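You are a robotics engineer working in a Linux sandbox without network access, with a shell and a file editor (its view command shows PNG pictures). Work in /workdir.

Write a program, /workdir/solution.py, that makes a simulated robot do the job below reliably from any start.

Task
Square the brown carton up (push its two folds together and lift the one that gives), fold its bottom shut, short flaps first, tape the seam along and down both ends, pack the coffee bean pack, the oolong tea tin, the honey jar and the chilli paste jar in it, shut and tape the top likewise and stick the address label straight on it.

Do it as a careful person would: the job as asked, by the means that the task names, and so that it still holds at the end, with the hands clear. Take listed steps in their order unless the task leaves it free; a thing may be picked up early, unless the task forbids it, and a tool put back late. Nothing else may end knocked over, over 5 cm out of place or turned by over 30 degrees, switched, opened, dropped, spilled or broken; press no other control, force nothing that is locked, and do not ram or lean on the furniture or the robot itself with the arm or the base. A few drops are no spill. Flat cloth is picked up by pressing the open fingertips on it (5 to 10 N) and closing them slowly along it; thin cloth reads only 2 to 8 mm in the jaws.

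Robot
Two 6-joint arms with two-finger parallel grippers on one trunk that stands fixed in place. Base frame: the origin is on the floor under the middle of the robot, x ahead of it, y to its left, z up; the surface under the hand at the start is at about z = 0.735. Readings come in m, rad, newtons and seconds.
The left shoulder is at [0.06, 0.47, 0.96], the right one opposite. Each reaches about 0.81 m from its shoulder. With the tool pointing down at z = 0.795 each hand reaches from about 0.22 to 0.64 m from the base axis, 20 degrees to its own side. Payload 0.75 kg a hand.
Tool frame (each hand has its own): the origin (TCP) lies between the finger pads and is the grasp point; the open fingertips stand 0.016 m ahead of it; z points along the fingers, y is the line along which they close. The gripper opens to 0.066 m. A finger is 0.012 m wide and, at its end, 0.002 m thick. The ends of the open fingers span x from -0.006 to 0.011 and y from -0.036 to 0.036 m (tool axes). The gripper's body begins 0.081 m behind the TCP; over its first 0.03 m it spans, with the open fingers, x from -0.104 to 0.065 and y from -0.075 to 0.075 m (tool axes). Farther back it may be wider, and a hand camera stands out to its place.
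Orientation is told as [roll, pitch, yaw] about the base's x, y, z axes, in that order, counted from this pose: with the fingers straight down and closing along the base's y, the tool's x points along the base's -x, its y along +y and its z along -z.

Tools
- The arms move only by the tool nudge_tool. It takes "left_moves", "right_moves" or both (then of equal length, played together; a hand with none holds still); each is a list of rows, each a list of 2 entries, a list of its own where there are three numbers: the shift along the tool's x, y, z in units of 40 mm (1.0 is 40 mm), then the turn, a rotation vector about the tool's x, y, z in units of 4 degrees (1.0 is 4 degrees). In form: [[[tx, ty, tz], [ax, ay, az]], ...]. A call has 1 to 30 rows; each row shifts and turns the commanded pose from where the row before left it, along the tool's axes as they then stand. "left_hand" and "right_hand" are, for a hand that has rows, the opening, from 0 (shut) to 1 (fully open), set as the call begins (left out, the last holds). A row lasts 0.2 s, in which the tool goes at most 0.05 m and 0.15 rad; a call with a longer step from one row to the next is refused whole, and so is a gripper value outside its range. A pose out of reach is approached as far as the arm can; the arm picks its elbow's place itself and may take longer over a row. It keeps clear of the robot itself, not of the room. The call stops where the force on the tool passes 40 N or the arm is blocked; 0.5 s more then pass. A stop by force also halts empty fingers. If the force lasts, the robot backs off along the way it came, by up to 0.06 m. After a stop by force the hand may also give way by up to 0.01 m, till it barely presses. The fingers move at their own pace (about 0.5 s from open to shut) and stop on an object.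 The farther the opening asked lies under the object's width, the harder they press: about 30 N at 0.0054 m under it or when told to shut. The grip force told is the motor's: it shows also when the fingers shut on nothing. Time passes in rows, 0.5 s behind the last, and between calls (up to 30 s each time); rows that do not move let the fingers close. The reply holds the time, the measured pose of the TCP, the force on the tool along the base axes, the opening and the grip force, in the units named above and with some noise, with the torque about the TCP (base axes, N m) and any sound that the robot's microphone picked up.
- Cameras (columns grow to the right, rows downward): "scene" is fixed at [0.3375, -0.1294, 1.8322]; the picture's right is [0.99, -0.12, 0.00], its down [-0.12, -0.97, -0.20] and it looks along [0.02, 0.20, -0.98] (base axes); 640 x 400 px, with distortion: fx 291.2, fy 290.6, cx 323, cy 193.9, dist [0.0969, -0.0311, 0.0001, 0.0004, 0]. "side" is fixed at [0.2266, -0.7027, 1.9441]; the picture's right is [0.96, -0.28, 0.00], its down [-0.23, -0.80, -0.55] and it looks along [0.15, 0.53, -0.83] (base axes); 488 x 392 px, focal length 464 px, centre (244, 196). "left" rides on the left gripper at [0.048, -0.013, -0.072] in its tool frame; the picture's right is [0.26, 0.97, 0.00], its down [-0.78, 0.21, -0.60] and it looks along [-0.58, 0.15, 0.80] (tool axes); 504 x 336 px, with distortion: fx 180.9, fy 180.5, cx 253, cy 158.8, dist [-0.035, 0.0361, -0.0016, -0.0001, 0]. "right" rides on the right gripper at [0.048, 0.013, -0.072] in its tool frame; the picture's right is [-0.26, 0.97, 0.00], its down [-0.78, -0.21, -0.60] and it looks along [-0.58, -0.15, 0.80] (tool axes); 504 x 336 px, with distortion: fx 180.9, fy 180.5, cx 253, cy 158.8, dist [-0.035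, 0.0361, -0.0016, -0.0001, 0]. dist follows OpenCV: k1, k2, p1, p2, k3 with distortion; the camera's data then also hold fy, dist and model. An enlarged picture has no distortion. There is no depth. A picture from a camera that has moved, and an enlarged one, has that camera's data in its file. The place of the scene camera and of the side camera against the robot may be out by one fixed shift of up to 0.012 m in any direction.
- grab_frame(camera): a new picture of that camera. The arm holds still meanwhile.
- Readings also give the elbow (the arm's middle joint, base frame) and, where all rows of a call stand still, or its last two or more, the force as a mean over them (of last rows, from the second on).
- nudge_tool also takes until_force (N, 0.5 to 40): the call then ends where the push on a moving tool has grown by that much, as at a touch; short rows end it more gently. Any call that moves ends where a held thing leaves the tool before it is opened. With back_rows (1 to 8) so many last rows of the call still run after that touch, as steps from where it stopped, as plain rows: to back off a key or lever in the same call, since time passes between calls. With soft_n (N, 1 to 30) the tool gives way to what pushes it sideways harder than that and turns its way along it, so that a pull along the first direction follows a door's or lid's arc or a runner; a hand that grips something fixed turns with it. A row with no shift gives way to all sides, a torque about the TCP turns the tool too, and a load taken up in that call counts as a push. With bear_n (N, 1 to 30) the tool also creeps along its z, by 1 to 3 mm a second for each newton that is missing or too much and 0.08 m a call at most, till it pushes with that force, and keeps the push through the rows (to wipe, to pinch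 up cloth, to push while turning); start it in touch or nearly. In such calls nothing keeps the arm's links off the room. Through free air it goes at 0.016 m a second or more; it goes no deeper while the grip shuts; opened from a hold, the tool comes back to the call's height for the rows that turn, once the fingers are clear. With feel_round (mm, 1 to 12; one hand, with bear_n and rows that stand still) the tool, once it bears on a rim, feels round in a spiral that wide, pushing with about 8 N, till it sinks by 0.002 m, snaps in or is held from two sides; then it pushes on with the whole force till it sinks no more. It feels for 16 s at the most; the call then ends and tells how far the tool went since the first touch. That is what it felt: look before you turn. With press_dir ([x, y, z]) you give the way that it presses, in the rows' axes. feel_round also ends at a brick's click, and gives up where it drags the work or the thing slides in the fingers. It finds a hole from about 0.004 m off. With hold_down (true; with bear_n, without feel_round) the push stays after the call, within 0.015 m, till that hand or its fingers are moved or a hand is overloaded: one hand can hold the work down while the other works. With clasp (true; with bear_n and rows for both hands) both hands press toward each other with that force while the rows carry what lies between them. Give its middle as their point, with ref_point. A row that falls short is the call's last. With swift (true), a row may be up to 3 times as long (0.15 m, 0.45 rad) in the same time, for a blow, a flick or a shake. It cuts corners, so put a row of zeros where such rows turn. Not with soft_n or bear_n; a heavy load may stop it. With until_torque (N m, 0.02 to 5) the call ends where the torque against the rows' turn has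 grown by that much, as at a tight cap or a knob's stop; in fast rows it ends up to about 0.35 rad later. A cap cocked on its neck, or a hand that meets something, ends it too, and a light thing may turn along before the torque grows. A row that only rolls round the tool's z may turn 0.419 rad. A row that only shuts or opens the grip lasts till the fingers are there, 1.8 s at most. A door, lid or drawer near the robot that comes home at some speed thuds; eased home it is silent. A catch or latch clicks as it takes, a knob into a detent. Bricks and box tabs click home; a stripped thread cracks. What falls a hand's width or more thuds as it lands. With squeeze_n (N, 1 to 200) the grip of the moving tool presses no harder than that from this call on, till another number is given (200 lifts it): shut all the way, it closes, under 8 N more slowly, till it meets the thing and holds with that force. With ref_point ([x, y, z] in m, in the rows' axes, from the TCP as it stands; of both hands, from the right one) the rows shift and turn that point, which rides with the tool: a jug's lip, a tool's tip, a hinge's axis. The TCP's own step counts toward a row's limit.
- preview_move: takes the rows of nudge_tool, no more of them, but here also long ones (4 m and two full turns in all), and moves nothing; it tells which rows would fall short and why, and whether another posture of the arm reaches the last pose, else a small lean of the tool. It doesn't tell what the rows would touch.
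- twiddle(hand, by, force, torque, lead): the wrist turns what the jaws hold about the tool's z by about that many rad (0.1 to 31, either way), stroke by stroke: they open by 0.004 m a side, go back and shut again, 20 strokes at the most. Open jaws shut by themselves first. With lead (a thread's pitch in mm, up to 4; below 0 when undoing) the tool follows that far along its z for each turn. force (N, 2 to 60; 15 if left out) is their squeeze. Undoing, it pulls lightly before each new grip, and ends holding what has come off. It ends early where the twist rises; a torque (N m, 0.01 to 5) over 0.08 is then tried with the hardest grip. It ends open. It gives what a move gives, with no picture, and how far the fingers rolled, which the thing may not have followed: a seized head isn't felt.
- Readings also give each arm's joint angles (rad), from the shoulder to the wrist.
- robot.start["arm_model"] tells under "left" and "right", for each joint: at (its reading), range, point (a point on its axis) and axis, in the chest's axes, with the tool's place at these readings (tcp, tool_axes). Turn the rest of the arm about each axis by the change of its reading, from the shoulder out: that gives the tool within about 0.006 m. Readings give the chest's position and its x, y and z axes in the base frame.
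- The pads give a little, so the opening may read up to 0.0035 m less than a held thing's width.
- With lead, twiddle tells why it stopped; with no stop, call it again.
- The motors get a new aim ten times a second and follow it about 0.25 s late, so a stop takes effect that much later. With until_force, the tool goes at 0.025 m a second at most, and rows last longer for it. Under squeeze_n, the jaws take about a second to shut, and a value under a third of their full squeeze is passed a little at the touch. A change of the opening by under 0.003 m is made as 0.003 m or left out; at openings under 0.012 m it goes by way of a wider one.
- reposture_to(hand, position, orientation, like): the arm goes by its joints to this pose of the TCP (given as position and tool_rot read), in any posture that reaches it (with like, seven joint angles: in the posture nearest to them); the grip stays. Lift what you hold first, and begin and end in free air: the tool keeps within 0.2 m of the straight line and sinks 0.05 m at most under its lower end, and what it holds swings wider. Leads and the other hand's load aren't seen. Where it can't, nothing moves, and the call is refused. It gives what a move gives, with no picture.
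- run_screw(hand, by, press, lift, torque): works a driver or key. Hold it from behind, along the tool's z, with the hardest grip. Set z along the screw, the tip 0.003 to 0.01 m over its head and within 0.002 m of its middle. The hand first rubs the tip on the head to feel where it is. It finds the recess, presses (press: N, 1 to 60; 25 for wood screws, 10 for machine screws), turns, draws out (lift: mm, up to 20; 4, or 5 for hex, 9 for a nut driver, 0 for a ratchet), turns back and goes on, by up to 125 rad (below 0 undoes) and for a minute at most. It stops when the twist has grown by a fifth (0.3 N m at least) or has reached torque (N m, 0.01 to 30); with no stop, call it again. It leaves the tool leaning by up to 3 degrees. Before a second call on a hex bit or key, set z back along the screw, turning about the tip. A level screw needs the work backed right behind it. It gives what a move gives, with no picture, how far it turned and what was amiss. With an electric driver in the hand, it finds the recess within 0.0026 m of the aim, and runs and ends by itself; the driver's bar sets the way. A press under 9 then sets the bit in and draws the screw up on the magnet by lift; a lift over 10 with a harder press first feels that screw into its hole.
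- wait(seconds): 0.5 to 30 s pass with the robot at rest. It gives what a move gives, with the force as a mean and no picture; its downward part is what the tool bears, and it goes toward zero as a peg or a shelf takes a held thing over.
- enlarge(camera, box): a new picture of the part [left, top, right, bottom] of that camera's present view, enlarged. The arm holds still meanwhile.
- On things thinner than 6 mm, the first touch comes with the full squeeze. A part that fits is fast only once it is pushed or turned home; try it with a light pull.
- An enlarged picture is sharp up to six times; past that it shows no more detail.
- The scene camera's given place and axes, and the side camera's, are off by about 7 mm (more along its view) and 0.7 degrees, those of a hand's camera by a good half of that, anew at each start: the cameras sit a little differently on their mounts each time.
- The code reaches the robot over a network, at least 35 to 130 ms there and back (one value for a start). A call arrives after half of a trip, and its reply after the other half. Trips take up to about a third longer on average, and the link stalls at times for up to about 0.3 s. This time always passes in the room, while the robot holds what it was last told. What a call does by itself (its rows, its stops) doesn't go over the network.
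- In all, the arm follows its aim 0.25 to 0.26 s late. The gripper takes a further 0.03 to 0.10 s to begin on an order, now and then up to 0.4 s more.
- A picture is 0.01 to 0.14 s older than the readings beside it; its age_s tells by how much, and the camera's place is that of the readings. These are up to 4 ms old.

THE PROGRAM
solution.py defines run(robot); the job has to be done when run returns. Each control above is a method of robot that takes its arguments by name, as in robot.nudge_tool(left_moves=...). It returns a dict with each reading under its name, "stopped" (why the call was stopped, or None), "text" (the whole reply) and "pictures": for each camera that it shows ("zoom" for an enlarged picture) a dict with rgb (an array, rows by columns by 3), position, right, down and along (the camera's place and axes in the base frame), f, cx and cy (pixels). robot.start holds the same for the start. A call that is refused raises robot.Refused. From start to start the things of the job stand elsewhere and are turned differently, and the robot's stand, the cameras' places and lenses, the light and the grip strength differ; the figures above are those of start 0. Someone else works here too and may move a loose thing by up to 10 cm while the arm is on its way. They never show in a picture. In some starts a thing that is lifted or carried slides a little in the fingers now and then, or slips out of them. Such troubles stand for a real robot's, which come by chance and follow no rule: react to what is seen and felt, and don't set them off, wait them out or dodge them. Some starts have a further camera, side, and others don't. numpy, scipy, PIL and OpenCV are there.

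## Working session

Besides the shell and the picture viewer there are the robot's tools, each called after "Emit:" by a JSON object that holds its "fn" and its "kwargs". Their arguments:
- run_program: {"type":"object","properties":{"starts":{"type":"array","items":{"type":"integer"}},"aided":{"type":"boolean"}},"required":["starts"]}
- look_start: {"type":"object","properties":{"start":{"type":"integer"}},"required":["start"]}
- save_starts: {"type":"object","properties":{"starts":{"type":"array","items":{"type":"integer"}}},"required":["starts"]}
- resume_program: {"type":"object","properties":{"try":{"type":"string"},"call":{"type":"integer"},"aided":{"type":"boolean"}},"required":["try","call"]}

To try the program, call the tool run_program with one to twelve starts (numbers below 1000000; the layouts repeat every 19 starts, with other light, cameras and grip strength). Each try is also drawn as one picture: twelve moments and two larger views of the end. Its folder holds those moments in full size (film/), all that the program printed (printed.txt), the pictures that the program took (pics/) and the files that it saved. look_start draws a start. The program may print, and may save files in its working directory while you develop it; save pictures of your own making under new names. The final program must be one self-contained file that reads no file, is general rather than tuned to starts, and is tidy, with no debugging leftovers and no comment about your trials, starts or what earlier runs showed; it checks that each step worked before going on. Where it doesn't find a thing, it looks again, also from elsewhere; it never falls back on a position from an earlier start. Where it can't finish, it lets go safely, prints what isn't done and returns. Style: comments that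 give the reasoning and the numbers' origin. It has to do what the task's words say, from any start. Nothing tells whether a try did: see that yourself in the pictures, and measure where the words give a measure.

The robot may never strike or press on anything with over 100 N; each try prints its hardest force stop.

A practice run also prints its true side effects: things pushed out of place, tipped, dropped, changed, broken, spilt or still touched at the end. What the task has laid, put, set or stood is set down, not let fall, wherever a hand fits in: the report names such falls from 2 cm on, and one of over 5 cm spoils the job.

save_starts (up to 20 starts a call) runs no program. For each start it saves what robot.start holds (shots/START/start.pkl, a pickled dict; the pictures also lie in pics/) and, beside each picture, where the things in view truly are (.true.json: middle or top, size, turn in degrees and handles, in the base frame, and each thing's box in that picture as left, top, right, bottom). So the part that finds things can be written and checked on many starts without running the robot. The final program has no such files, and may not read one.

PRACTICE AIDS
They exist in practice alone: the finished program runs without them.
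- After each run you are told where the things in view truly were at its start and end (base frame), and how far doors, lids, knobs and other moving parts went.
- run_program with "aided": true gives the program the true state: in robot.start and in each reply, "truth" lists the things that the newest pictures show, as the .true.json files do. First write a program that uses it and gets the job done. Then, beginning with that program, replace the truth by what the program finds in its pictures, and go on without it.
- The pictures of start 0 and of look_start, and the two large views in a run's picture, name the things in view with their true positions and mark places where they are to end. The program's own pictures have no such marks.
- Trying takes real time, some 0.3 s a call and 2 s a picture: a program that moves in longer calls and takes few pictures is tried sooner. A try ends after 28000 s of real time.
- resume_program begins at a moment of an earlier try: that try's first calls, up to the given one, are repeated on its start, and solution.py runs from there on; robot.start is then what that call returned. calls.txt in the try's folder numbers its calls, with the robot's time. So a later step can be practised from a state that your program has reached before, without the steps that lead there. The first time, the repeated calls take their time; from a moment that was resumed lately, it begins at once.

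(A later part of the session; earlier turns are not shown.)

```bash
cd /workdir && cat src/a_math.py src/b_rig.py
```

```text
from functools import partial
from itertools import product

import cv2
import numpy as np
from scipy.optimize import least_squares
from scipy.spatial.transform import Rotation

# ------------------------------------------------------------------ geometry
# A pose is a pair (position, rotation matrix); the matrix's columns are the frame's axes in the base frame.

X, Y, Z = np.eye(3)
DEG = np.pi / 180
TABLE = 0.735                       # height of the table top, as the task gives it
DOWN = np.diag([-1.0, 1.0, -1.0])   # the tool's axes at roll = pitch = yaw = 0
BASE = np.zeros(3), np.eye(3)


class Trouble(Exception):
    """A step cannot go on; the text says why."""


def vec(*values):
    return np.array(values, float)


def norm(v):
    return float(np.linalg.norm(v))


def unit(v):
    return np.asarray(v, float) / norm(v)


def rot_x(a):
    c, s = np.cos(a), np.sin(a)
    return np.array([[1, 0, 0], [0, c, -s], [0, s, c]])


def rot_y(a):
    c, s = np.cos(a), np.sin(a)
    return np.array([[c, 0, s], [0, 1, 0], [-s, 0, c]])


def rot_z(a):
    c, s = np.cos(a), np.sin(a)
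    return np.array([[c, -s, 0], [s, c, 0], [0, 0, 1]])


def rot(v):
    """Rotation matrix of a rotation vector."""
    return cv2.Rodrigues(np.asarray(v, float))[0]


def rotvec(m):
    return Rotation.from_matrix(m).as_rotvec()


def wrap(a, period=2 * np.pi):
    return (a + period / 2) % period - period / 2


def heading(v):
    return float(np.arctan2(v[1], v[0]))


def axes_zy(z, y):
    """Tool axes with the fingers along z and closing as nearly along y as that allows."""
    z = unit(z)
    y = unit(y - z * (y @ z))
    return np.c_[np.cross(y, z), y, z]


def axes_zx(z, x):
    """Tool axes with the fingers along z and the camera's side as nearly toward x as that allows."""
    return axes_zy(z, np.cross(z, x))


def compose(a, b):
    return a[0] + a[1] @ b[0], a[1] @ b[1]


def place(pose, point):
    """Where a point that is given in a pose's frame lies."""
    return pose[0] + pose[1] @ point


def posed(axes, point, at):
    """The pose with these axes that has its own `point` at the place `at`."""
    return at - axes @ point, axes


def invert(a):
    return -a[1].T @ a[0], a[1].T


def between(a, b, t):
    return a[0] + (b[0] - a[0]) * t, a[1] @ rot(rotvec(a[1].T @ b[1]) * t)


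def shifted(pose, d):
    return pose[0] + d, pose[1]


def as_pose(six):
    return six[:3], rot(six[3:6])


def apart(a, b):
    """Distance and angle between two poses."""
    return norm(a[0] - b[0]), norm(rotvec(a[1].T @ b[1]))


def nudged(pose, change):
    """A pose that is shifted on the table by change[:2] and turned there by change[2]."""
    return pose[0] + vec(*change[:2], 0), rot_z(change[2]) @ pose[1]


def placed(pose, points):
    return pose[0] + points @ pose[1].T


def directions(vectors):
    return vectors / np.linalg.norm(vectors, axis=-1, keepdims=True)


def block(centre, half):
    """The corners of a box."""
    return centre + np.array(list(product((-1, 1), repeat=3))) * half


def circle(centre, radius, count=24):
    """Points on a level circle."""
    angles = np.arange(count) * 2 * np.pi / count
    return centre + radius * np.c_[np.cos(angles), np.sin(angles), 0 * angles]


# ---------------------------------------------------------------- kinematics
# Link lengths, shoulder places and joint ranges are those of robot.start["arm_model"]. Its third joint is fixed and
# left out, and the left arm's yaw and roll joints count the other way round.

HANDS = ("left", "right")
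SIGN = {"left": -1, "right": 1}
SHOULDER = {"left": vec(0.06, 0.47, 0.96), "right": vec(0.06, -0.47, 0.96)}
UPPER_ARM, UPPER_ARM_CRANK = np.hypot(0.3, 0.06), np.arctan2(0.06, 0.3)
FOREARM, WRIST_TO_TCP = 0.3, 0.2
JOINT_LOW = vec(-3.054, -1.815, 0.035, -3.054, -1.832, -3.054)
JOINT_HIGH = vec(3.054, 1.221, 3.106, 3.054, 2.199, 3.054)
FLANGE = np.array([[0, 0, 1.0], [0, 1, 0], [-1, 0, 0]])
TIP = 0.016                         # the fingertips stand this far ahead of the TCP


def other_hand(hand):
    return "right" if hand == "left" else "left"


def links(hand, q):
    """Elbow, wrist centre and tool pose at the joint angles q."""
    s = SIGN[hand]
    base = rot_z(s * q[0])
    elbow = SHOULDER[hand] + base @ vec(np.sin(q[1] + UPPER_ARM_CRANK), 0, np.cos(q[1] + UPPER_ARM_CRANK)) * UPPER_ARM
    fore = base @ rot_y(q[1] + q[2] - np.pi / 2)
    wrist = elbow + fore[:, 0] * FOREARM
    tool = fore @ rot_x(s * q[3]) @ rot_y(q[4]) @ rot_x(s * q[5]) @ FLANGE
    return elbow, wrist, (wrist + tool[:, 2] * WRIST_TO_TCP, tool)


def forward(hand, q):
    return links(hand, q)[2]


def postures(hand, pose):
    """The two elbow-up sets of joint angles that give the pose (wrist bent either way); none if out of reach."""
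    s = SIGN[hand]
    w = pose[0] - pose[1][:, 2] * WRIST_TO_TCP - SHOULDER[hand]
    d = norm(w)
    if not 0.05 < d < UPPER_ARM + FOREARM - 1e-4:
        return []
    yaw = heading(w)
    lift = np.arctan2(np.hypot(w[0], w[1]), w[2]) - np.arccos((UPPER_ARM**2 + d * d - FOREARM**2) / (2 * UPPER_ARM * d))
    bend = np.pi - np.arccos((UPPER_ARM**2 + FOREARM**2 - d * d) / (2 * UPPER_ARM * FOREARM))
    m = (rot_z(yaw) @ rot_y(lift + bend - np.pi / 2)).T @ pose[1] @ FLANGE.T
    return [vec(s * yaw, lift - UPPER_ARM_CRANK, bend + UPPER_ARM_CRANK, s * np.arctan2(k * m[1, 0], -k * m[2, 0]),
                k * np.arccos(np.clip(m[0, 0], -1, 1)), s * np.arctan2(k * m[0, 1], k * m[0, 2])) for k in (1, -1)]


def slack(q):
    """How far (rad) a posture is from the joints' ends, the stretched elbow and the straight (singular) wrist."""
    return float(min((q - JOINT_LOW).min(), (JOINT_HIGH - q).min(), q[2] - 0.36, abs(q[4]) - 0.1))


# -------------------------------------------------------------------- motion

# The soft joints come to rest short of their command: by their friction, against the way they last moved, and by
# their sag. Both are added to the command beforehand. The figures are command minus reading in free moves; at the
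# shoulder they grow with the lever (m) on which the arm's weight hangs.
FRICTION = vec(0.15, 0.5, 0.4, 0.1, 0.2, 0.1) * DEG
SAG = vec(0, 0, 0.2, 0, 0, 0) * DEG
FRICTION_PER_LEVER = vec(0, 1.4, 0, 0, 0, 0) * DEG
SAG_PER_LEVER = vec(0, 2.2, 0, 0, 0, 0) * DEG
MAX_OPENING = 0.066


# For planning, a hand is a set of balls [x, y, z, radius] in tool axes, after the task's figures and the hand cameras'
# pictures: one finger (counted from its pad), then the rail, the two camera housings, the motor and the wrist.
FINGER_BALLS = np.array([[0, 0.002, 0.012, 0.005], [0, 0.004, 0, 0.008], [0, 0.009, -0.02, 0.014],
                         [0, 0.014, -0.045, 0.02], [0, 0.016, -0.065, 0.022]])
HAND_BALLS = np.array([[0, y, -0.088, 0.026] for y in (-0.054, -0.018, 0.018, 0.054)] + [
    [0.05, 0, -0.08, 0.022], [-0.045, 0, -0.115, 0.025], [-0.082, 0, -0.125, 0.032],
    [0, 0, -0.125, 0.04], [0, 0, -0.165, 0.036], [0, 0, -0.2, 0.04]])
NO_BALLS = np.zeros((0, 4))


def balls_at(pose, balls):
    return np.c_[pose[0] + balls[:, :3] @ pose[1].T, balls[:, 3]]


def ball_gap(a, b):
    return float((np.linalg.norm(a[:, None, :3] - b[None, :, :3], axis=2) - a[:, None, 3] - b[None, :, 3]).min())


class Room:
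    """The things to keep clear of, by name. Each is a list of boxes: (pose, half sizes, radius of the upright edges)."""

    def __init__(self):
        self.things = {}
        self.put("table", BASE, (vec(0.6, 0, TABLE - 0.2), vec(0.8, 1.5, 0.2)))
        self.put("platform", BASE, (vec(-0.08, 0, 0.8), vec(0.25, 0.7, 0.08)))      # the plate that bears the arms
        self.put("mast", BASE, (vec(-0.2, 0, 1.2), vec(0.1, 0.2, 0.5)))

    def put(self, name, pose, *boxes):
        """Each box is (centre, half sizes) or (centre, half sizes, radius) in the frame of the pose."""
        self.things[name] = [((place(pose, centre), pose[1]), half, sum(radius)) for centre, half, *radius in boxes]

    def remove(self, *names):
        for name in names:
            self.things.pop(name, None)

    def gaps(self, balls, skip=()):
        """For balls of any array shape: the distance of each from the nearest thing."""
        out = np.inf
        for name, boxes in self.things.items():
            for (centre, axes), half, radius in boxes if name not in skip else ():
                d = np.abs((balls[..., :3] - centre) @ axes) - half + vec(radius, radius, 0)
                beside = np.linalg.norm(np.maximum(d[..., :2], 0), axis=-1) + np.minimum(d[..., :2].max(-1), 0) - radius
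                inside = np.minimum(np.maximum(beside, d[..., 2]), 0)
                out = np.minimum(out, np.hypot(np.maximum(beside, 0), np.maximum(d[..., 2], 0)) + inside)
        return out - balls[..., 3]

    def corners(self, *names):
        return [placed(pose, block(0, half)) for name in names for pose, half, _ in self.things.get(name, ())]


class Arm:
    """What is known of one arm. True joint angles are the readings plus `offset`."""

    def __init__(self, hand, reading):
        self.hand = hand
        self.offset = np.zeros(6)
        self.base = np.zeros(3)         # by how much the shoulder stands off its given place
        self.trim = np.zeros((6, 2))    # for each joint: the bias and the friction that it shows beyond the figures
        self.doubt = np.tile(np.diag([0.4 * DEG, 0.15 * DEG]) ** 2, (6, 1, 1))     # and their covariance
        self.load = NO_BALLS            # what the hand carries
        self.restart(reading)

    def restart(self, reading):
        """At the start and after a stop the robot's commanded pose is the measured one."""
        self.goal = reading             # the joint readings that are aimed at
        self.command = forward(self.hand, reading)      # copy of the robot's commanded pose, from which its rows count
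        self.way = np.zeros(6)          # -1..1 for each joint: the side of its friction that it leans on
        self.doubt[:, 0, 0] += (0.3 * DEG) ** 2

    def aim(self, q):
        """Makes q the goal and returns the pose to command for it."""
        self.way = np.clip(self.way + np.clip((q - self.goal) / (0.06 * DEG), -1, 1), -1, 1)
        self.doubt[:, 0, 0] += (0.07 * DEG) ** 2 * np.abs(q - self.goal).max() / DEG / 3
        self.goal = q
        elbow, wrist, (tcp, _) = links(self.hand, q)
        lever = (0.5 * elbow + 0.5 * wrist + 0.25 * tcp - 1.25 * SHOULDER[self.hand]) @ rot_z(SIGN[self.hand] * q[0])[:, 0]
        friction = FRICTION + FRICTION_PER_LEVER * lever + self.trim[:, 1]
        return forward(self.hand, q + friction * self.way - SAG - SAG_PER_LEVER * lever + self.trim[:, 0])

    def learn(self, reading, before):
        """A Kalman step on the trim, from the joints that were sliding in a free move or fell short of their goal."""
        for j, miss in enumerate(np.clip(self.goal - reading, -1.5 * DEG, 1.5 * DEG)):
            way = self.way[j]
            if abs(way) == 1 and (miss * way > 0 or (reading[j] - before[j]) * way > 0.2 * DEG):
                seen = self.doubt[j] @ vec(1, way)
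                gain = seen / (seen @ vec(1, way) + (0.12 * DEG) ** 2)
                self.trim[j] += gain * miss
                self.doubt[j] += np.diag([(0.08 * DEG) ** 2, 0]) - np.outer(gain, seen)

    def tool(self, q):
        """The true pose of the tool at the joint readings q."""
        return shifted(forward(self.hand, q + self.offset), self.base)

    def postures(self, pose):
        return [q - self.offset for q in postures(self.hand, shifted(pose, -self.base))]

    def solve(self, pose, near):
        """Joint readings for a true pose, in the posture nearest to `near`; None if there is none."""
        return min(self.postures(pose), key=lambda q: np.abs(q - near).sum(), default=None)

    def track(self, poses, start):
        """Joint readings along closely spaced poses; None where the arm cannot follow them without a jump."""
        out = []
        for pose in poses:
            q = self.solve(pose, start)
            if q is None or slack(q) < 0.04 or np.abs(q - start).max() > 0.7:
                return None
            out.append(q)
            start = q
        return out

    @staticmethod
    def sweep(start, end):
        """Closely spaced joint readings from start to end, each joint turning its own way.

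        Rows tell only the tool's pose, which does not fix the forearm's roll while the wrist is straight. So that roll
        waits there, the hand's roll standing in for it, and the straight wrist itself is stepped over in one row."""
        track = np.linspace(start, end, 400)
        share = np.cumsum(np.clip(np.abs(track[:, 4]) - 0.1, 0.001, 0.4))
        late = start[3] + (end[3] - start[3]) * (share - share[0]) / (share[-1] - share[0]) - track[:, 3]
        track += np.outer(late, vec(0, 0, 0, 1, 0, -1))
        kept = [start]
        for q in track[np.abs(track[:, 4]) > 0.045]:
            if np.abs(q - kept[-1]).max() > 0.085 or abs(q[4]) < 0.05 < abs(kept[-1][4]) or q[4] * kept[-1][4] < 0:
                kept.append(q)
        return np.array(kept[1:] + [end])

    def balls(self, q, opening):
        """Hand, load and forearm at the joint readings q."""
        elbow, wrist, tool = links(self.hand, q + self.offset)
        finger = FINGER_BALLS + vec(0, opening / 2, 0, 0)
        forearm = [[*(wrist + (elbow - wrist) * t), 0.04] for t in (0.2, 0.4, 0.6, 0.8, 1.0)]
        return np.r_[balls_at(tool, np.r_[finger, finger * vec(1, -1, 1, 1), HAND_BALLS, self.load]), forearm] + [*self.base, 0]


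class Rig:
    """Moves both arms in true coordinates and keeps the newest readings."""

    def __init__(self, robot):
        self.robot = robot
        self.room = Room()
        self.reading = robot.start
        self.arms = {hand: Arm(hand, self.joints(hand)) for hand in HANDS}
        self.before = {hand: self.joints(hand) for hand in HANDS}      # the joints before the last call

    def joints(self, hand):
        """The joint readings, made to agree with the TCP's position, which is read five times as finely."""
        q = np.delete(vec(*self.reading[hand + "_joint angles"]), 2)
        near = [p for p in postures(hand, (vec(*self.reading[hand + "_position"]), forward(hand, q)[1]))
                if np.abs(p - q).max() < 2 * DEG]
        return near[0] if near else q

    def pose(self, hand):
        """Where the tool truly is."""
        return self.arms[hand].tool(self.joints(hand))

    def goal(self, hand):
        """Where the tool was last sent."""
        return self.arms[hand].tool(self.arms[hand].goal)

    def width(self, hand):
        return self.reading[hand + "_width"]

    def force(self, hand):
        return vec(*self.reading[hand + "_ft_force"])

    def send(self, commands, opening=None, **options):
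        """Plays commanded poses as rows, 30 to a call. Returns False if the robot stopped or fell short."""
        commands = self.sample(commands, 0.048, 0.145, {hand: self.arms[hand].command for hand in commands})
        count = len(next(iter(commands.values())))
        for first in range(0, count, 30):
            call = dict(options)
            for hand, poses in commands.items():
                arm, rows = self.arms[hand], []
                for pose in poses[first:first + 30]:
                    shift, turn = compose(invert(arm.command), pose)
                    rows.append([(shift / 0.04).tolist(), (rotvec(turn) / (4 * DEG)).tolist()])
                    arm.command = pose
                call[hand + "_moves"] = rows
                if opening and hand in opening:
                    call[hand + "_hand"] = float(np.clip(opening[hand] / MAX_OPENING, 0, 1))
            self.before.update({hand: self.joints(hand) for hand in commands})
            self.reading = self.robot.nudge_tool(**call)
            log_move(self, commands)  # DEV
            if self.reading["stopped"] or "out of reach" in self.reading["text"]:
                for hand in commands:
                    self.arms[hand].restart(self.joints(hand))
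                return False
        return True

    def follow(self, tracks, opening=None, **options):
        """Plays tracks of joint readings."""
        return self.send({hand: [self.arms[hand].aim(q) for q in track] for hand, track in tracks.items()},
                         opening, **options)

    def sample(self, routes, step, turn, starts=None):
        """Cuts routes (lists of poses, equally long for both hands) into steps that the hands take together."""
        out = {hand: [starts[hand] if starts else self.goal(hand)] for hand in routes}
        for i in range(len(next(iter(routes.values())))):
            legs = {hand: (out[hand][-1], route[i]) for hand, route in routes.items()}
            n = int(np.ceil(max(max(norm(b[0] - a[0]) / step, norm(rotvec(a[1].T @ b[1])) / turn, 0.5)
                                for a, b in legs.values())))
            for hand, (a, b) in legs.items():
                out[hand] += [between(a, b, (k + 1) / n) for k in range(n)]
        return {hand: poses[1:] for hand, poses in out.items()}

    def plan(self, hand, route, step=0.03, turn=0.15):
        """The track of joint readings along a route, or None. Of two wrist postures with slack, the nearer is taken."""
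        arm = self.arms[hand]
        poses = route[:1] + self.sample({hand: route[1:]}, step, turn, {hand: route[0]})[hand]
        tracks = [arm.track(poses, q) for q in arm.postures(route[0])]
        return max((t for t in tracks if t), default=None,
                   key=lambda t: min(0.3, *map(slack, t)) - 0.02 * np.abs(t[0] - arm.goal).sum())

    def move(self, routes, step=0.025, turn=0.11, opening=None, **options):
        """Takes one or both tools in straight lines through the given poses; step and turn are per 0.2 s row."""
        routes = {hand: route if isinstance(route, list) else [route] for hand, route in routes.items()}
        tracks = {}
        for hand, poses in self.sample(routes, step, turn).items():
            tracks[hand] = self.arms[hand].track(poses, self.arms[hand].goal)
            if tracks[hand] is None:
                raise Trouble(f"the {hand} arm cannot reach along the way it needs")
        return self.follow(tracks, opening, **options)

    def miss(self, hand, point=vec(0, 0, TIP)):
        """From where that point of the tool was sent to where it is."""
        return place(self.pose(hand), point) - place(self.goal(hand), point)

    def settle(self, *hands, point=vec(0, 0, TIP), within=0.0015, rounds=4):
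        """In free air: learns from what is left between goal and reading, and works it off at that point of the tool.

        A hand that still misses by 4 mm leans on something. What it has learnt is then dropped, and False returned."""
        trims = {hand: self.arms[hand].trim.copy() for hand in hands}
        for left in range(rounds, -1, -1):
            tracks = {}
            for hand in hands:
                arm, q = self.arms[hand], self.joints(hand)
                arm.learn(q, self.before[hand])
                self.before[hand] = q
                if left and np.abs(self.miss(hand, point)).max() > within:
                    miss = arm.goal - q
                    arm.way = np.where(np.abs(miss) > 0.07 * DEG, np.sign(miss), 0.5 * arm.way)
                    tracks[hand] = [arm.goal] * 2
            if not tracks or not self.follow(tracks):
                break
            hands = tuple(tracks)
        held = [hand for hand in trims if norm(self.miss(hand, point)) > 0.004]
        for hand in held:
            self.arms[hand].trim = trims[hand]
        return not held

    def grip(self, opening, rows=3, **options):
        """Sets the openings (m) while the arms stand still."""
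        return self.send({hand: [self.arms[hand].command] * rows for hand in opening}, opening, **options)

    def swing(self, hand, q, point=None):
        """Goes evenly by the joints to the joint readings q: unlike a straight move, this can pass the straight wrist.

        With a `point` of the tool, the first three joints bend the way so that this point goes straight."""
        arm = self.arms[hand]
        for _ in range(3):
            track = arm.sweep(arm.goal, q)
            if point is not None:
                line = np.linspace(place(arm.tool(arm.goal), point), place(arm.tool(q), point), len(track) + 1)
                for p, target in zip(track, line[1:]):
                    p[:3] = least_squares(lambda x: place(arm.tool(np.r_[x, p[3:]]), point) - target, p[:3]).x
            if self.follow({hand: track}) and np.abs(self.joints(hand) - q).max() < 0.3:
                return
            # Rows tell only the tool's pose: the robot has stalled at the straight wrist, or has bent it the other way.
            pose = arm.aim(q)
            try:
                self.reading = self.robot.reposture_to(
                    hand=hand, position=pose[0].tolist(), like=np.insert(q, 2, 0.0).tolist(),
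                    orientation=Rotation.from_matrix(pose[1] @ DOWN).as_euler("xyz").tolist())
                log_move(self, [hand], 'reposture')  # DEV
                if not self.reading["stopped"] and np.abs(self.joints(hand) - q).max() < 0.3:
                    arm.command = pose
                    return
                arm.restart(self.joints(hand))
            except self.robot.Refused:
                P('   REFUSED reposture', hand, q, self.joints(hand))  # DEV
                arm.goal = self.joints(hand)
        raise Trouble(f"the {hand} arm does not get into the posture it needs")

    # ------------------------------------------------------------ planning

    def gaps(self, hand, track, skip=(), opening=None):
        """For each posture of a track: how far the arm is from the room's things and, unless skipped, the other arm."""
        opening = self.width(hand) if opening is None else opening
        balls = np.array([self.arms[hand].balls(q, opening) for q in track])
        gaps = self.room.gaps(balls, skip).min(axis=1)
        other = other_hand(hand)
        if other not in skip:
            there = self.arms[other].balls(self.arms[other].goal, self.width(other))
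            gaps = np.minimum(gaps, [ball_gap(b, there) for b in balls])
        return gaps

    def merit(self, hand, route, skip=(), opening=None):
        """(merit, track) of a route. 1 is 0.22 rad of slack and 12 mm of room or more; under 0 it does not work."""
        track = self.plan(hand, route)
        if track is None:
            return -9.0, None
        return min(min(map(slack, track)) / 0.22, self.gaps(hand, track, skip, opening).min() / 0.012, 1.0), track

    def choose(self, options, routes_of, what, skip=(), opening=None, least=0.0):
        """The first option whose routes ({hand: poses}) have full merit, else the best; with its routes and tracks."""
        best = least, None
        for option in options:
            routes, tracks, worst = routes_of(option), {}, 1.0
            for hand, route in routes.items():
                if worst > best[0]:
                    merit, tracks[hand] = self.merit(hand, route, tuple(skip) + tuple(routes), opening)
                    worst = min(worst, merit)
            if worst > best[0]:
                best = worst, (option, routes, tracks)
            if worst == 1.0:
                break
        log_choice(what, best)  # DEV
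        if best[1] is None:
            raise Trouble(f"there is no room or reach to {what}")
        return best[1]

    def travel(self, hand, q, skip=()):
        """Takes a hand through free air to the joint readings q: straight if it can, else by the joints and round."""
        arm = self.arms[hand]
        start, end = self.goal(hand), arm.tool(q)
        ends = self.gaps(hand, [arm.goal, q], skip)

        def margin(track):
            # 30 mm of room are wanted, less near an end that has less itself.
            at = np.array([arm.tool(p)[0] for p in track])
            wanted = np.minimum(0.03, np.minimum(ends[0] + 0.3 * np.linalg.norm(at - start[0], axis=1),
                                                 ends[1] + 0.3 * np.linalg.norm(at - end[0], axis=1)))
            return (self.gaps(hand, track, skip) - wanted).min()

        line = arm.track(self.sample({hand: [end]}, 0.035, 0.12)[hand], arm.goal)
        if line and np.abs(line[-1] - q).max() < 0.01 and min(map(slack, line)) > min(0.2, slack(q), slack(arm.goal)) - 0.02 \
                and margin(line) > -0.004:
            self.follow({hand: line})
            return
        best = -0.02, None
        for stops in self.detours(hand, q):
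            legs = zip([arm.goal] + stops, stops)
            value = margin([p for a, b in legs for p in arm.sweep(a, b)])
            if value > best[0]:
                best = value, stops
            if value > -0.004:
                break
        if best[1] is None:
            raise Trouble(f"the {hand} arm finds no free way")
        for stop in best[1]:
            self.swing(hand, stop)

    def detours(self, hand, q):
        """Lists of stops that end at q, the short ones first: none, then over the start, over the end and over both."""
        arm = self.arms[hand]

        def over(p):
            pose = arm.tool(p)
            home = unit((SHOULDER[hand] - pose[0]) * vec(1, 1, 0))
            found = [arm.solve(shifted(pose, Z * up + home * back), p)
                     for up, back in ((0.08, 0), (0.08, 0.08), (0.16, 0.05), (0.16, 0.15), (0.25, 0.15), (0.04, 0.2))]
            return [f for f in found if f is not None and slack(f) > 0.04]

        first, last = over(arm.goal), over(q)
        ways = [[q]] + [[p, q] for p in first + last] + [[a, b, q] for a in first for b in last]
        return sorted(ways, key=lambda way: len(way) + np.abs(np.diff([arm.goal] + way, axis=0))[:, :3].sum())

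    def enter(self, options, routes_of, what, skip=(), opening=None):
        """Chooses among routes and takes the hands to their first poses; returns the option and its routes."""
        option, routes, tracks = self.choose(options, routes_of, what, skip, opening)
        if opening is not None and any(abs(self.width(hand) - opening) > 0.004 for hand in routes):
            self.grip({hand: opening for hand in routes}, rows=1)
        for hand, track in tracks.items():
            self.travel(hand, track[0])
        return option, routes
```

```bash
cd /workdir && cat src/c1_view.py src/c2_cameras.py
```

```text
# ------------------------------------------------------------------ pictures

class View:
    """A picture, with the true pose of its camera (axes: right, down, along)."""

    def __init__(self, picture, pose):
        self.rgb, self.pose = picture["rgb"], pose
        self.focal, self.centre = vec(picture["f"], picture.get("fy") or picture["f"]), vec(picture["cx"], picture["cy"])
        self.dist = np.zeros(5) if picture.get("dist") is None else vec(*picture["dist"])

    def pixels(self, points):
        """Where points (an array of any shape) show in the picture; far outside it for those beside the camera."""
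        local = (points - self.pose[0]) @ self.pose[1]
        ahead = local[..., 2:] > 0.45 * np.linalg.norm(local, axis=-1, keepdims=True)
        xy = local[..., :2] / np.where(ahead, local[..., 2:], 1)
        if self.dist.any():
            k1, k2, p1, p2, k3 = self.dist
            r2 = (xy * xy).sum(-1, keepdims=True)
            xy = xy * (1 + r2 * (k1 + r2 * (k2 + r2 * k3)) + 2 * xy @ [[p2], [p1]]) + r2 * [p2, p1]
        return np.where(ahead, xy * self.focal + self.centre, -999)

    def shows(self, pixels):
        return ((pixels > 1) & (pixels < vec(*self.rgb.shape[1::-1]) - 2)).all(-1)

    def lifted(self, points, z):
        """The points at height z that this camera sees in line with the given ones."""
        rays = points - self.pose[0]
        return self.pose[0] + rays * (z - self.pose[0][2]) / rays[..., 2:]

    def cover(self, solids):
        """The mask of the pixels that convex solids (each an array of its corners) take up."""
        return hulls(self.rgb.shape[:2], [self.pixels(solid) for solid in solids])


class Plan:
    """A level plane as one or more pictures show it, at 1 mm a pixel. Rows run along x, columns along y."""

    def __init__(self, views, centre, half):
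        x, y = (np.arange(-round(h * 1000), round(h * 1000) + 1) / 1000 for h in half)
        self.grid = centre + np.stack(np.broadcast_arrays(x[:, None], y[None, :], 0.0), axis=-1)
        self.rgb, self.shown = np.zeros(self.grid.shape, np.uint8), np.zeros(self.grid.shape[:2], bool)
        for view in views:
            at = view.pixels(self.grid).astype(np.float32)
            has = view.shows(at)
            self.rgb[has] = cv2.remap(view.rgb, at[..., 0], at[..., 1], cv2.INTER_LINEAR)[has]
            self.shown |= has
        self.eye = views[0]

    def pixels(self, points):
        return (self.eye.lifted(points, self.grid[0, 0, 2]) - self.grid[0, 0])[..., 1::-1] * 1000

    def places(self, pixels):
        return self.grid[0, 0] + np.c_[pixels[:, 1], pixels[:, 0], 0 * pixels[:, 0]] / 1000

    def cover(self, solids):
        return hulls(self.shown.shape, [self.pixels(solid) for solid in solids])

    def find(self, evidence, pattern, reach, yaws=(0,)):
        """(score, pose) where the evidence fits best to a pattern: weights as a function of the thing's own (u, v)."""
        x, y = np.mgrid[-reach:reach + 1, -reach:reach + 1] / 1000
        best = -np.inf, None
        for yaw in np.array(yaws) * DEG:
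            kernel = pattern(x * np.cos(yaw) + y * np.sin(yaw), y * np.cos(yaw) - x * np.sin(yaw)).astype(np.float32)
            score = cv2.filter2D(np.float32(evidence * self.shown), -1, kernel, borderType=cv2.BORDER_CONSTANT)
            if score.max() > best[0]:
                best = float(score.max()), (self.grid[np.unravel_index(score.argmax(), score.shape)], rot_z(yaw))
        return best


def camera_pose(picture):
    axes = np.c_[picture["right"], picture["down"], picture["along"]]
    return vec(*picture["position"]), Rotation.from_matrix(axes).as_matrix()


def hulls(shape, outlines):
    mask = np.zeros(shape, np.uint8)
    for outline in outlines:
        cv2.fillConvexPoly(mask, cv2.convexHull(np.int32(np.round(outline * 16))), 1, shift=4)
    return mask


def blur(image, sigma):
    return cv2.GaussianBlur(np.float32(image), (0, 0), sigma)


def grown(mask, by):
    """A mask grown by that many pixels, or shrunk if the number is negative."""
    change = cv2.dilate if by > 0 else cv2.erode
    return change(np.uint8(mask), np.ones((2 * abs(by) + 1,) * 2, np.uint8)) > 0


def ramp(values, low, high):
    """-1 up to `low`, +1 from `high` on."""
    return np.clip((values - low) / (high - low) * 2 - 1, -1, 1)


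def tints(rgb, sigma=0.8):
    """Light, warmth (red over green) and yellowness (green over blue), as logs: shade changes only the first."""
    log = np.log(blur(rgb, sigma) + 8)
    return log[..., 1], log[..., 0] - log[..., 1], log[..., 1] - log[..., 2]


def against(inside, outside):
    """Weights that give the mean over one region less the mean over another."""
    return inside / inside.sum() - outside / outside.sum()


def disc_pattern(radius, rim=0.008):
    return lambda u, v: against(np.hypot(u, v) < radius, np.abs(np.hypot(u, v) - radius - rim / 2) < rim / 2)


def box_pattern(half_u, half_v, rim=0.012):
    def pattern(u, v):
        out = np.maximum(np.abs(u) - half_u, np.abs(v) - half_v)
        return against(out < 0, np.abs(out - rim / 2) < rim / 2)
    return pattern


def sampled(image, pixels):
    at = np.float32(pixels).reshape(1, -1, 2)
    return cv2.remap(image, at[..., 0], at[..., 1], cv2.INTER_LINEAR, borderMode=cv2.BORDER_REPLICATE)[0]


def search(score, spread, rounds=12, count=60):
    """The numbers, round zero within about `spread`, that score highest (cross-entropy method), and their score."""
    draws = np.random.default_rng(0)
    mean, root = np.zeros(len(spread)), np.diag(spread)
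    best = score(mean), mean
    for _ in range(rounds):
        tried = np.r_[[mean], mean + draws.standard_normal((count, len(spread))) @ root.T]
        scores = np.array([score(numbers) for numbers in tried])
        elite = tried[np.argsort(-scores)[:count // 5]]
        best = max(best, (scores.max(), elite[0]), key=lambda pair: pair[0])
        moved = elite - mean
        root = np.linalg.cholesky(0.75 * moved.T @ moved / len(elite) + 0.15 * root @ root.T)
        mean = elite.mean(0)
    return best[1], float(best[0])


def total(evidence, mask):
    return cv2.mean(evidence, mask)[0] * cv2.countNonZero(mask)


# ------------------------------------------------------------------- cameras

def features(plan, usable):
    """SIFT features of a plan: their pixels and descriptors.

    A band pass on the log of the brightness takes out exposure, shadows and the cameras' different sharpness."""
    level = np.log(plan.rgb[..., :2].mean(-1) + 10)
    band = np.uint8(128 + 127 * np.tanh((blur(level, 1.2) - blur(level, 6)) * 8))
    keys, descriptors = cv2.SIFT_create(contrastThreshold=0.02).detectAndCompute(band, np.uint8(usable))
    return np.array([(*key.pt, key.size) for key in keys]).reshape(-1, 3), descriptors


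class Cameras:
    """Takes pictures, and finds the errors of the cameras' given places and of the arms' readings."""

    # Twelve postures that pin the joints' offsets down best (least expected error at the fingertips) among those that
    # keep the hand 5 cm over the things and clear of the leaflet, with its camera on the table's top.
    POSTURES = np.array([
        (-0.1, 0.3, 1.8, 0.5, 1.5, -1.1), (0.7, 0.8, 0.7, -0.1, 1.7, -2.3), (1.2, 0.1, 2.3, -1.2, 1.3, 0.0),
        (0.6, 0.1, 2.1, 0.8, 0.5, 0.1), (0.4, 0.0, 2.2, 2.3, -0.7, -0.3), (1.0, 0.8, 1.1, 2.2, -1.5, 2.7),
        (0.8, 0.3, 2.1, 1.8, -1.4, 1.4), (0.0, -0.1, 2.4, -2.0, -0.6, -0.5), (0.8, 0.9, 0.8, -2.3, -0.9, -1.0),
        (0.9, 0.8, 1.1, -1.9, -0.5, -1.0), (0.5, 0.6, 1.2, 0.1, 1.6, 2.7), (-0.1, 0.5, 1.6, 0.5, 1.8, 0.6)])

    def __init__(self, rig):
        self.rig = rig
        pictures = rig.robot.start["pictures"]
        self.given = View(pictures["scene"], camera_pose(pictures["scene"]))
        self.scene_error = np.zeros(6)      # shift and turn of the scene camera, in base axes
        self.mount_error = {hand: np.zeros(6) for hand in HANDS}
        self.mount = {hand: compose(invert(forward(hand, rig.joints(hand))), camera_pose(pictures[hand])) for hand in HANDS}

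    def scene_pose(self, given):
        return given[0] + self.scene_error[:3], rot(self.scene_error[3:]) @ given[1]

    def hand_pose(self, hand, q):
        return compose(compose(self.rig.arms[hand].tool(q), self.mount[hand]), as_pose(self.mount_error[hand]))

    def zoom(self, centre, radius):
        """An enlarged picture of the scene camera that shows this much round a point; None if that is out of view."""
        size = vec(*self.given.rgb.shape[1::-1])
        middle = self.given.pixels(centre)
        half = np.minimum(radius * self.given.focal[0] / norm(centre - self.given.pose[0]) / size[1], 0.5) * size
        if not self.given.shows(np.clip(size / 2, middle - half[1] / 2, middle + half[1] / 2)):
            return None
        middle = np.clip(middle, half, size - half)
        box = [int(round(v)) for v in (*(middle - half), *(middle + half))]
        picture = self.rig.robot.enlarge(camera="scene", box=box)["pictures"]["zoom"]
        return View(picture, self.scene_pose(camera_pose(picture)))

    def from_hand(self, hand):
        """A hand camera's picture, and the joint readings at which it was taken."""
        self.rig.reading = self.rig.robot.wait(seconds=0.5)        # the soft arm rings for that long after a move
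        picture = self.rig.robot.grab_frame(camera=hand)["pictures"][hand]
        q = self.rig.joints(hand)
        read = postures(hand, compose(camera_pose(picture), invert(self.mount[hand])))
        q = next((p for p in read if np.abs(p - q).max() < 2 * DEG), q)
        return View(picture, self.hand_pose(hand, q)), q

    def survey(self):
        """Enlarged pictures that cover the table, at about 1 mm a pixel."""
        views = [self.zoom(vec(x, y, TABLE), 0.19) for x in (0.36, 0.63) for y in (-0.42, -0.15, 0.12, 0.39, 0.66)]
        return [view for view in views if view]

    @staticmethod
    def matches(view, spots, descriptors, reach):
        """Which of the scene camera's spots a hand's picture shows within the angle `reach` of where it should:
        (directions from the hand's camera in its own axes, the spots); None if too few agree."""
        plan = Plan([view], vec(*np.clip(view.pose[0][:2], (0.4, -0.3), (0.55, 0.5)), TABLE), (0.36, 0.5))
        near = np.linalg.norm(plan.grid - view.pose[0], axis=-1) < 3.5 * (view.pose[0][2] - TABLE)      # over 16 degrees
        at, own = features(plan, grown(plan.shown & near, -7))
        if len(at) < 12:
            return None
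        rays, wanted = (directions((points - view.pose[0]) @ view.pose[1]) for points in (plan.places(at), spots))
        found = cv2.BFMatcher().knnMatch(own, descriptors, 2, np.uint8(rays @ wanted.T > np.cos(reach)))
        pairs = np.array([(m[0].queryIdx, m[0].trainIdx) for m in found if len(m) == 2 and m[0].distance < 0.8 * m[1].distance])
        if len(pairs) < 12:
            return None
        rays, spots = rays[pairs[:, 0]], spots[pairs[:, 1]]
        agree = cv2.solvePnPRansac(spots, rays[:, :2] / rays[:, 2:], np.eye(3), None, iterationsCount=1000,
                                   reprojectionError=0.01, flags=cv2.SOLVEPNP_AP3P)[3]
        if agree is None or len(agree) < 12:
            return None
        agree = agree.ravel()[np.linspace(0, len(agree) - 1, min(len(agree), 60)).astype(int)]
        return rays[agree], pairs[agree, 1]

    def corrected(self, spots):
        """Where spots of known height truly are that the scene camera's given pose puts at these places."""
        scene = self.scene_pose(self.given.pose)[0]
        lines = (spots - self.given.pose[0]) @ rot(self.scene_error[3:]).T
        return scene + lines * (spots[:, 2:] - scene[2]) / lines[:, 2:]

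    def fit(self, sights, units):
        """Sets all errors so that the hands' cameras and the scene camera agree on the spots.

        Each sight is (hand, joint readings, the joints' last ways, rays, spots). The unknowns are counted in units of
        their spread: the task's figures for cameras and joints, 4 mm for a shoulder's place, 0.1 degrees of backlash.
        Returns them and the median angle that is left between the cameras."""
        spread = np.r_[[0.01] * 3, [0.012] * 3, np.tile(np.repeat([0.06, 0.004, 0.007, 0.004, 0.002], [6, 3, 3, 3, 6]), 2)]

        def misfit(units):
            errors = units * spread
            self.scene_error, backlash, out = errors[:6], {}, []
            for hand, own in zip(HANDS, errors[6:].reshape(2, -1)):
                arm = self.rig.arms[hand]
                arm.offset, self.mount_error[hand], arm.base, backlash[hand] = np.split(own, [6, 12, 15])
            for hand, q, way, rays, spots in sights:
                at, axes = self.hand_pose(hand, q + backlash[hand] * way)
                out.append(directions((self.corrected(spots) - at) @ axes) - rays)
            return np.concatenate(out)

        for loss in ("soft_l1", "cauchy"):
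            units = least_squares(lambda units: np.r_[misfit(units).ravel() * 200, units / 2], units, loss=loss, max_nfev=15).x
        return units, float(np.median(np.linalg.norm(misfit(units), axis=1)))

    def calibrate(self, table, heights, looks):
        """Matches the hands' pictures (hand, view, joint readings, ways) to the plan of the table where `heights` has
        a number: first within the 14 degrees that the errors may make, then within 2 of what the first round gave."""
        at, descriptors = features(table, np.isfinite(heights))
        spots = table.eye.lifted(table.places(at), heights[np.int32(at[:, 1] + 0.5), np.int32(at[:, 0] + 0.5), None])
        units = np.zeros(48)
        for reach in (14 * DEG, 2 * DEG):
            sights = []
            for hand, view, q, way in looks:
                view.pose = self.hand_pose(hand, q)
                found = self.matches(view, self.corrected(spots), descriptors, reach)
                sights += [(hand, q, way, found[0], spots[found[1]])] if found else []
            units, left = self.fit(sights, units)
            P('   CAL', len(spots), [len(s[3]) for s in sights], sum(s[0] == 'left' for s in sights), round(left * 181, 2), np.round(self.scene_error[:3] * 1e3), np.round(self.scene_error[3:] / DEG, 2))  # DEV
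        return sights, left
```

```bash
cd /workdir && cat src/c3_eyes.py
```

```text
# -------------------------------------------------------------------- things

LONG, WIDE, HALF_HIGH, CARD, FLAP = 0.1118, 0.0768, 0.051, 0.0035, 0.076
FLAT = vec(0.1255, 0.186, 0.005)
ROLLER, ROLLER_RADIUS = vec(0.1055, -0.0612, 0), 0.012
GUN_HALF = 0.029
HUB = circle(Z * GUN_HALF, 0.0365)
HANDLE = block(vec(-0.125, -0.026, 0), vec(0.065, 0.0095, 0.019))
LABEL, LABEL_HEIGHT = vec(0.057, 0.038, 0), 0.81
TRAY = vec(0.093, 0.093, 0.007)
TRAY_FLOOR = TABLE + 0.005
GOODS = {"coffee bean pack": (0.052, 0.036, 0.078, -0.088), "chilli paste jar": (0.052, 0.052, 0.05, -0.041),
         "honey jar": (0.048, 0.048, 0.062, 0.012), "oolong tea tin": (0.05, 0.05, 0.072, 0.073)}


class Colours:
    """Evidence (-1 to 1) for each material in a picture. The tints count from the table's wood, which takes out the
    camera's colour cast; the card is 0.10 less warm than the wood, white and grey 0.27 less warm and 0.3 less yellow."""

    def __init__(self, rgb, wood):
        self.light, self.warm, self.yellow = (tint - own for tint, own in zip(tints(rgb), wood))
        self.clipped = rgb[..., 0] > 250
        self.grey = np.minimum(ramp(-self.warm, 0.1, 0.2), ramp(-self.yellow, 0.1, 0.22))
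        self.red = ramp(self.warm - self.yellow, 0.2, 0.6)
        self.white = np.minimum(self.grey, ramp(blur(rgb.min(-1), 0.8) / min(np.exp(wood[0] + 0.5), 255), 0.6, 0.9))
        self.black = np.minimum(self.grey, ramp(-self.light, 0.3, 0.7))
        card = np.minimum(ramp(-self.warm, 0.01, 0.09), ramp(-np.abs(self.yellow), -0.16, -0.08))
        self.card = np.float32(np.where((self.grey > 0) | self.clipped & (card > -0.5), 0, card))


def wood_tints(plan):
    light, warm, yellow = (tint[plan.shown] for tint in tints(plan.rgb))
    brown = (np.abs(warm - 0.28) < 0.17) & (np.abs(yellow - 0.3) < 0.15)
    return np.median(light[brown]), np.percentile(warm[brown], 65), np.median(yellow[brown])


def outline_step(plan, outline, outward, width=0.0015):
    """A score for shifts and turns of an outline: the mean step in colour across it."""
    log = np.log(blur(plan.rgb, 0.8) + 8)

    def score(pose):
        outer, inner = (sampled(log, plan.pixels(placed(pose, outline + outward * side))) for side in (width, -width))
        return np.sqrt(np.linalg.norm(outer - inner, axis=1)).mean()
    return score


def find_flat(views, wood, near, reach):
    plan = Plan(views, vec(*near[:2], TABLE + FLAT[2]), reach)
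    card = Colours(plan.rgb, wood).card
    _, pose = plan.find(card, box_pattern(*FLAT[:2], 0.02), 245, range(-42, 43, 6))
    solid = block(0, FLAT)
    change, score = search(lambda c: total(card, plan.cover([placed(nudged(pose, c), solid)])), (0.006, 0.006, 0.05))
    known = total(np.abs(card), plan.cover([placed(nudged(pose, change), solid)]))
    return score / max(known, 8000), nudged(pose, change)


def find_gun(views, wood, near, reach):
    plan = Plan(views, vec(*near[:2], TABLE + 2 * GUN_HALF), reach)
    seen = Colours(plan.rgb, wood)
    _, (at, _) = plan.find(seen.red, disc_pattern(0.037, 0.014), 52)
    roller = np.r_[circle(ROLLER + Z * GUN_HALF, ROLLER_RADIUS), circle(ROLLER - Z * GUN_HALF, ROLLER_RADIUS)]

    def score(pose):
        return total(seen.red, plan.cover([placed(pose, HUB), placed(pose, HANDLE)])) + total(seen.black, plan.cover([placed(pose, roller)]))

    pose = max(((at - Z * GUN_HALF, rot_z(yaw * DEG)) for yaw in range(-180, 180, 4)), key=score)
    change, best = search(lambda c: score(nudged(pose, c)), (0.002, 0.002, 0.04), 8, 40)
    return best / 7500, nudged(pose, change)


def find_label(views, wood, near, reach, height=LABEL_HEIGHT):
    plan = Plan(views, vec(*near[:2], height), reach)
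    white = cv2.morphologyEx(Colours(plan.rgb, wood).white, cv2.MORPH_CLOSE, np.ones((9, 9), np.uint8))
    score, pose = plan.find(white, box_pattern(*LABEL[:2]), 85, range(-90, 90, 10))
    change, _ = search(lambda c: total(white, plan.cover([placed(nudged(pose, c), block(0, LABEL))])), (0.002, 0.002, 0.08), 8, 40)
    return score / 2, nudged(pose, change)


def find_good(views, wood, near, reach, name):
    width, length, height = GOODS[name][:3]
    plan = Plan(views, vec(*near[:2], TRAY_FLOOR + height), reach)
    seen = Colours(plan.rgb, wood)
    if width == length:
        gold = np.minimum(ramp(seen.yellow, 0.06, 0.18), ramp(-seen.warm, -0.05, 0.01))
        lid = {"chilli paste jar": seen.red, "honey jar": seen.black, "oolong tea tin": gold}[name]
        score, pose = plan.find(lid, disc_pattern(width / 2), 36)
        ring = circle(0, 1, 72)
        step = outline_step(plan, ring * width / 2, ring)
        rough = blur(np.abs(seen.light - blur(seen.light, 2)), 1)
        inside = np.r_[ring * (width / 2 - 0.006), ring[::2] * width / 4]
        pose = max((nudged(pose, (x / 1000, y / 1000, 0)) for x, y in product(range(-15, 16), repeat=2)),
                   key=lambda p: step(p) - 3 * sampled(rough, plan.pixels(placed(p, inside))).mean())
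    else:
        ink = cv2.morphologyEx(seen.light, cv2.MORPH_BLACKHAT, np.ones((7, 7), np.uint8))
        plain = np.minimum(ramp(-ink, -0.2, 0), ramp(-np.abs(seen.warm) - 0.4 * np.abs(seen.yellow - 0.1), -0.25, -0.1))

        def word(u, v):
            line = (np.abs(u) < 0.0215) & (np.abs(v) < 0.0045)
            return 1.6 * against((np.abs(u) < 0.023) & (np.abs(np.abs(v) - 0.0105) < 0.005), line) + 0.6 * line / line.sum()

        score, pose = plan.find(plain, word, 32, range(0, 180, 3))
    return score / 2, shifted(pose, -Z * height)


def find_tray(views, wood, near, goods):
    plan = Plan(views, vec(*near[:2], TABLE + 2 * TRAY[2]), (0.25, 0.25))
    seen = Colours(plan.rgb, wood)
    wicker = ramp(blur(np.abs(seen.light - blur(seen.light, 2)), 2), 0.01, 0.06) * (seen.grey < 0) * (1 - plan.cover(goods))
    return shifted(plan.find(wicker, box_pattern(*TRAY[:2]), 150, range(0, 90, 3))[1], -Z * TRAY[2])


def find_leaflet(table, wood):
    """The foot of the leaflet that leans behind the things: the longest near edge of the largest white patch."""
    white = grown(Colours(table.rgb, wood).grey > 0, 3) & (table.rgb.max(-1) > 110) & (table.grid[..., 0] > 0.56)
    patches = cv2.findContours(np.uint8(white), cv2.RETR_EXTERNAL, cv2.CHAIN_APPROX_SIMPLE)[0]
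    patch = max(patches, key=cv2.contourArea, default=None)
    if patch is None or cv2.contourArea(patch) < 8000:
        return None
    corners = np.array([table.grid[row, col] for col, row in cv2.approxPolyDP(cv2.convexHull(patch), 6, True)[:, 0]])
    a, b = max(zip(corners, np.roll(corners, 1, 0)), key=lambda edge: abs(edge[0][1] - edge[1][1]) - 3 * (edge[0][0] + edge[1][0]) / 2)
    return (a + b) / 2, rot_z(wrap(heading(b - a) - np.pi / 2, np.pi))


def find_edge(table, wood):
    """The x of the table's near edge, where the wood begins behind the darker, redder floor."""
    seen = Colours(table.rgb, wood)
    across = np.abs(table.grid[0, :, 1] - 0.1) < 0.4
    top = ((np.abs(seen.yellow) < 0.12) & (np.abs(seen.warm) < 0.15) & (seen.light > -0.6) & table.shown)[:, across]
    return table.grid[np.argmax(top.mean(1) > 0.5), 0, 0]


class Eyes:
    """Finds the things, keeps their last poses and enters them into the room."""

    FINDERS = {"carton": find_flat, "gun": find_gun, "label": find_label,
               **{name: partial(find_good, name=name) for name in GOODS}}
    BOXES = {"carton": [(0 * Z, FLAT)],
             "gun": [(0 * Z, vec(0.054, 0.054, GUN_HALF), 0.054), (vec(-0.125, -0.026, 0), vec(0.065, 0.01, 0.02)),
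                     (vec(0.085, -0.045, 0), vec(0.033, 0.028, GUN_HALF), 0.02), (vec(-0.05, -0.005, -0.026), vec(0.022, 0.027, 0.003))],
             "label": [(vec(0.026, 0, -0.0375), vec(0.059, 0.06, 0.0375)), (0 * Z, LABEL)],
             **{name: [(Z * size[2] / 2, vec(*size[:3]) / 2, size[0] / 2 * (size[0] == size[1]))] for name, size in GOODS.items()}}

    def __init__(self, rig):
        self.rig, self.room, self.cameras = rig, rig.room, Cameras(rig)
        self.at, self.wood, self.edge = {}, None, None

    def enter(self, name, pose):
        self.at[name] = pose
        self.room.put(name, pose, *self.BOXES[name])
        return pose

    def take_stock(self):
        """Finds all things. Returns the plan of the table and, for its pixels, the heights of the level faces."""
        views = self.cameras.survey()
        table = Plan(views, vec(0.52, 0.12, TABLE), (0.36, 0.8))
        self.wood = wood_tints(Plan(views, vec(0.48, 0.1, TABLE), (0.17, 0.5)))
        self.edge = find_edge(table, self.wood)
        for name, finder in self.FINDERS.items():
            # Gun and label are sought where the right hand reaches, the goods where the left does.
            y = {"carton": 0.1, "gun": -0.25, "label": -0.25}.get(name, 0.45)
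            score, pose = finder(views, self.wood, vec(0.47, y), (0.26, 0.45 if name == "carton" else 0.32))
            P('   STOCK', name, round(score, 2), pose[0], round(heading(pose[1][:, 0]) / DEG, 1))  # DEV
            if score < 0.25:
                raise Trouble(f"the {name} is not in sight")
            self.enter(name, pose)
        tray = find_tray(views, self.wood, np.mean([self.at[name][0] for name in GOODS], axis=0), self.room.corners(*GOODS))
        self.room.put("tray", tray, (0 * Z, TRAY, 0.015))
        foot = find_leaflet(table, self.wood)
        if foot:
            self.room.put("leaflet", (foot[0], foot[1] @ rot_y(27 * DEG)), (vec(0.02, 0, 0.15), vec(0.02, 0.22, 0.15)))

        def hidden(*names):
            return grown(table.cover(self.room.corners(*names)), 4)

        seen, flat = Colours(table.rgb, self.wood), self.at["carton"]
        wood = grown(grown((np.abs(seen.yellow) < 0.15) & (np.abs(seen.warm) < 0.2) & (seen.light > -0.7) & table.shown, 10), -10)
        heights = np.where(wood & ~hidden("tray", "leaflet", *self.FINDERS) & (table.grid[..., 0] > self.edge + 0.005), TABLE, np.nan)
        # The flat carton's upper side rises from 7 mm at its left fold to 12 mm over the 0.15 m of its narrow wall.
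        rise = np.clip((FLAT[1] - (table.grid - flat[0]) @ flat[1][:, 1]) / 0.15, 0, 1)
        for face, covered, z in ((self.room.corners("carton"), hidden("gun", *GOODS), TABLE + 0.007 + 0.0052 * rise),
                                 ([placed(tray, block(0, vec(0.078, 0.078, 0)))], hidden(*GOODS), TRAY_FLOOR),
                                 ([placed(self.at["label"], block(0, LABEL))], hidden(), LABEL_HEIGHT)):
            heights = np.where(grown(table.cover(face), -3) & ~covered, z, heights)
        return table, heights

    def look(self, name):
        """Finds a thing anew, as far round its last place as someone may have moved it."""
        near = self.at[name][0]
        reach = {"carton": 0.3, "gun": 0.24}.get(name, 0.17)
        score, pose = self.FINDERS[name]([self.cameras.zoom(near, reach)], self.wood, near, (reach, reach + 0.05))
        P('   LOOK', name, round(score, 2), pose[0], round(heading(pose[1][:, 0]) / DEG, 1), 'moved', np.round((pose[0] - near) * 1000))  # DEV
        return score, pose
```

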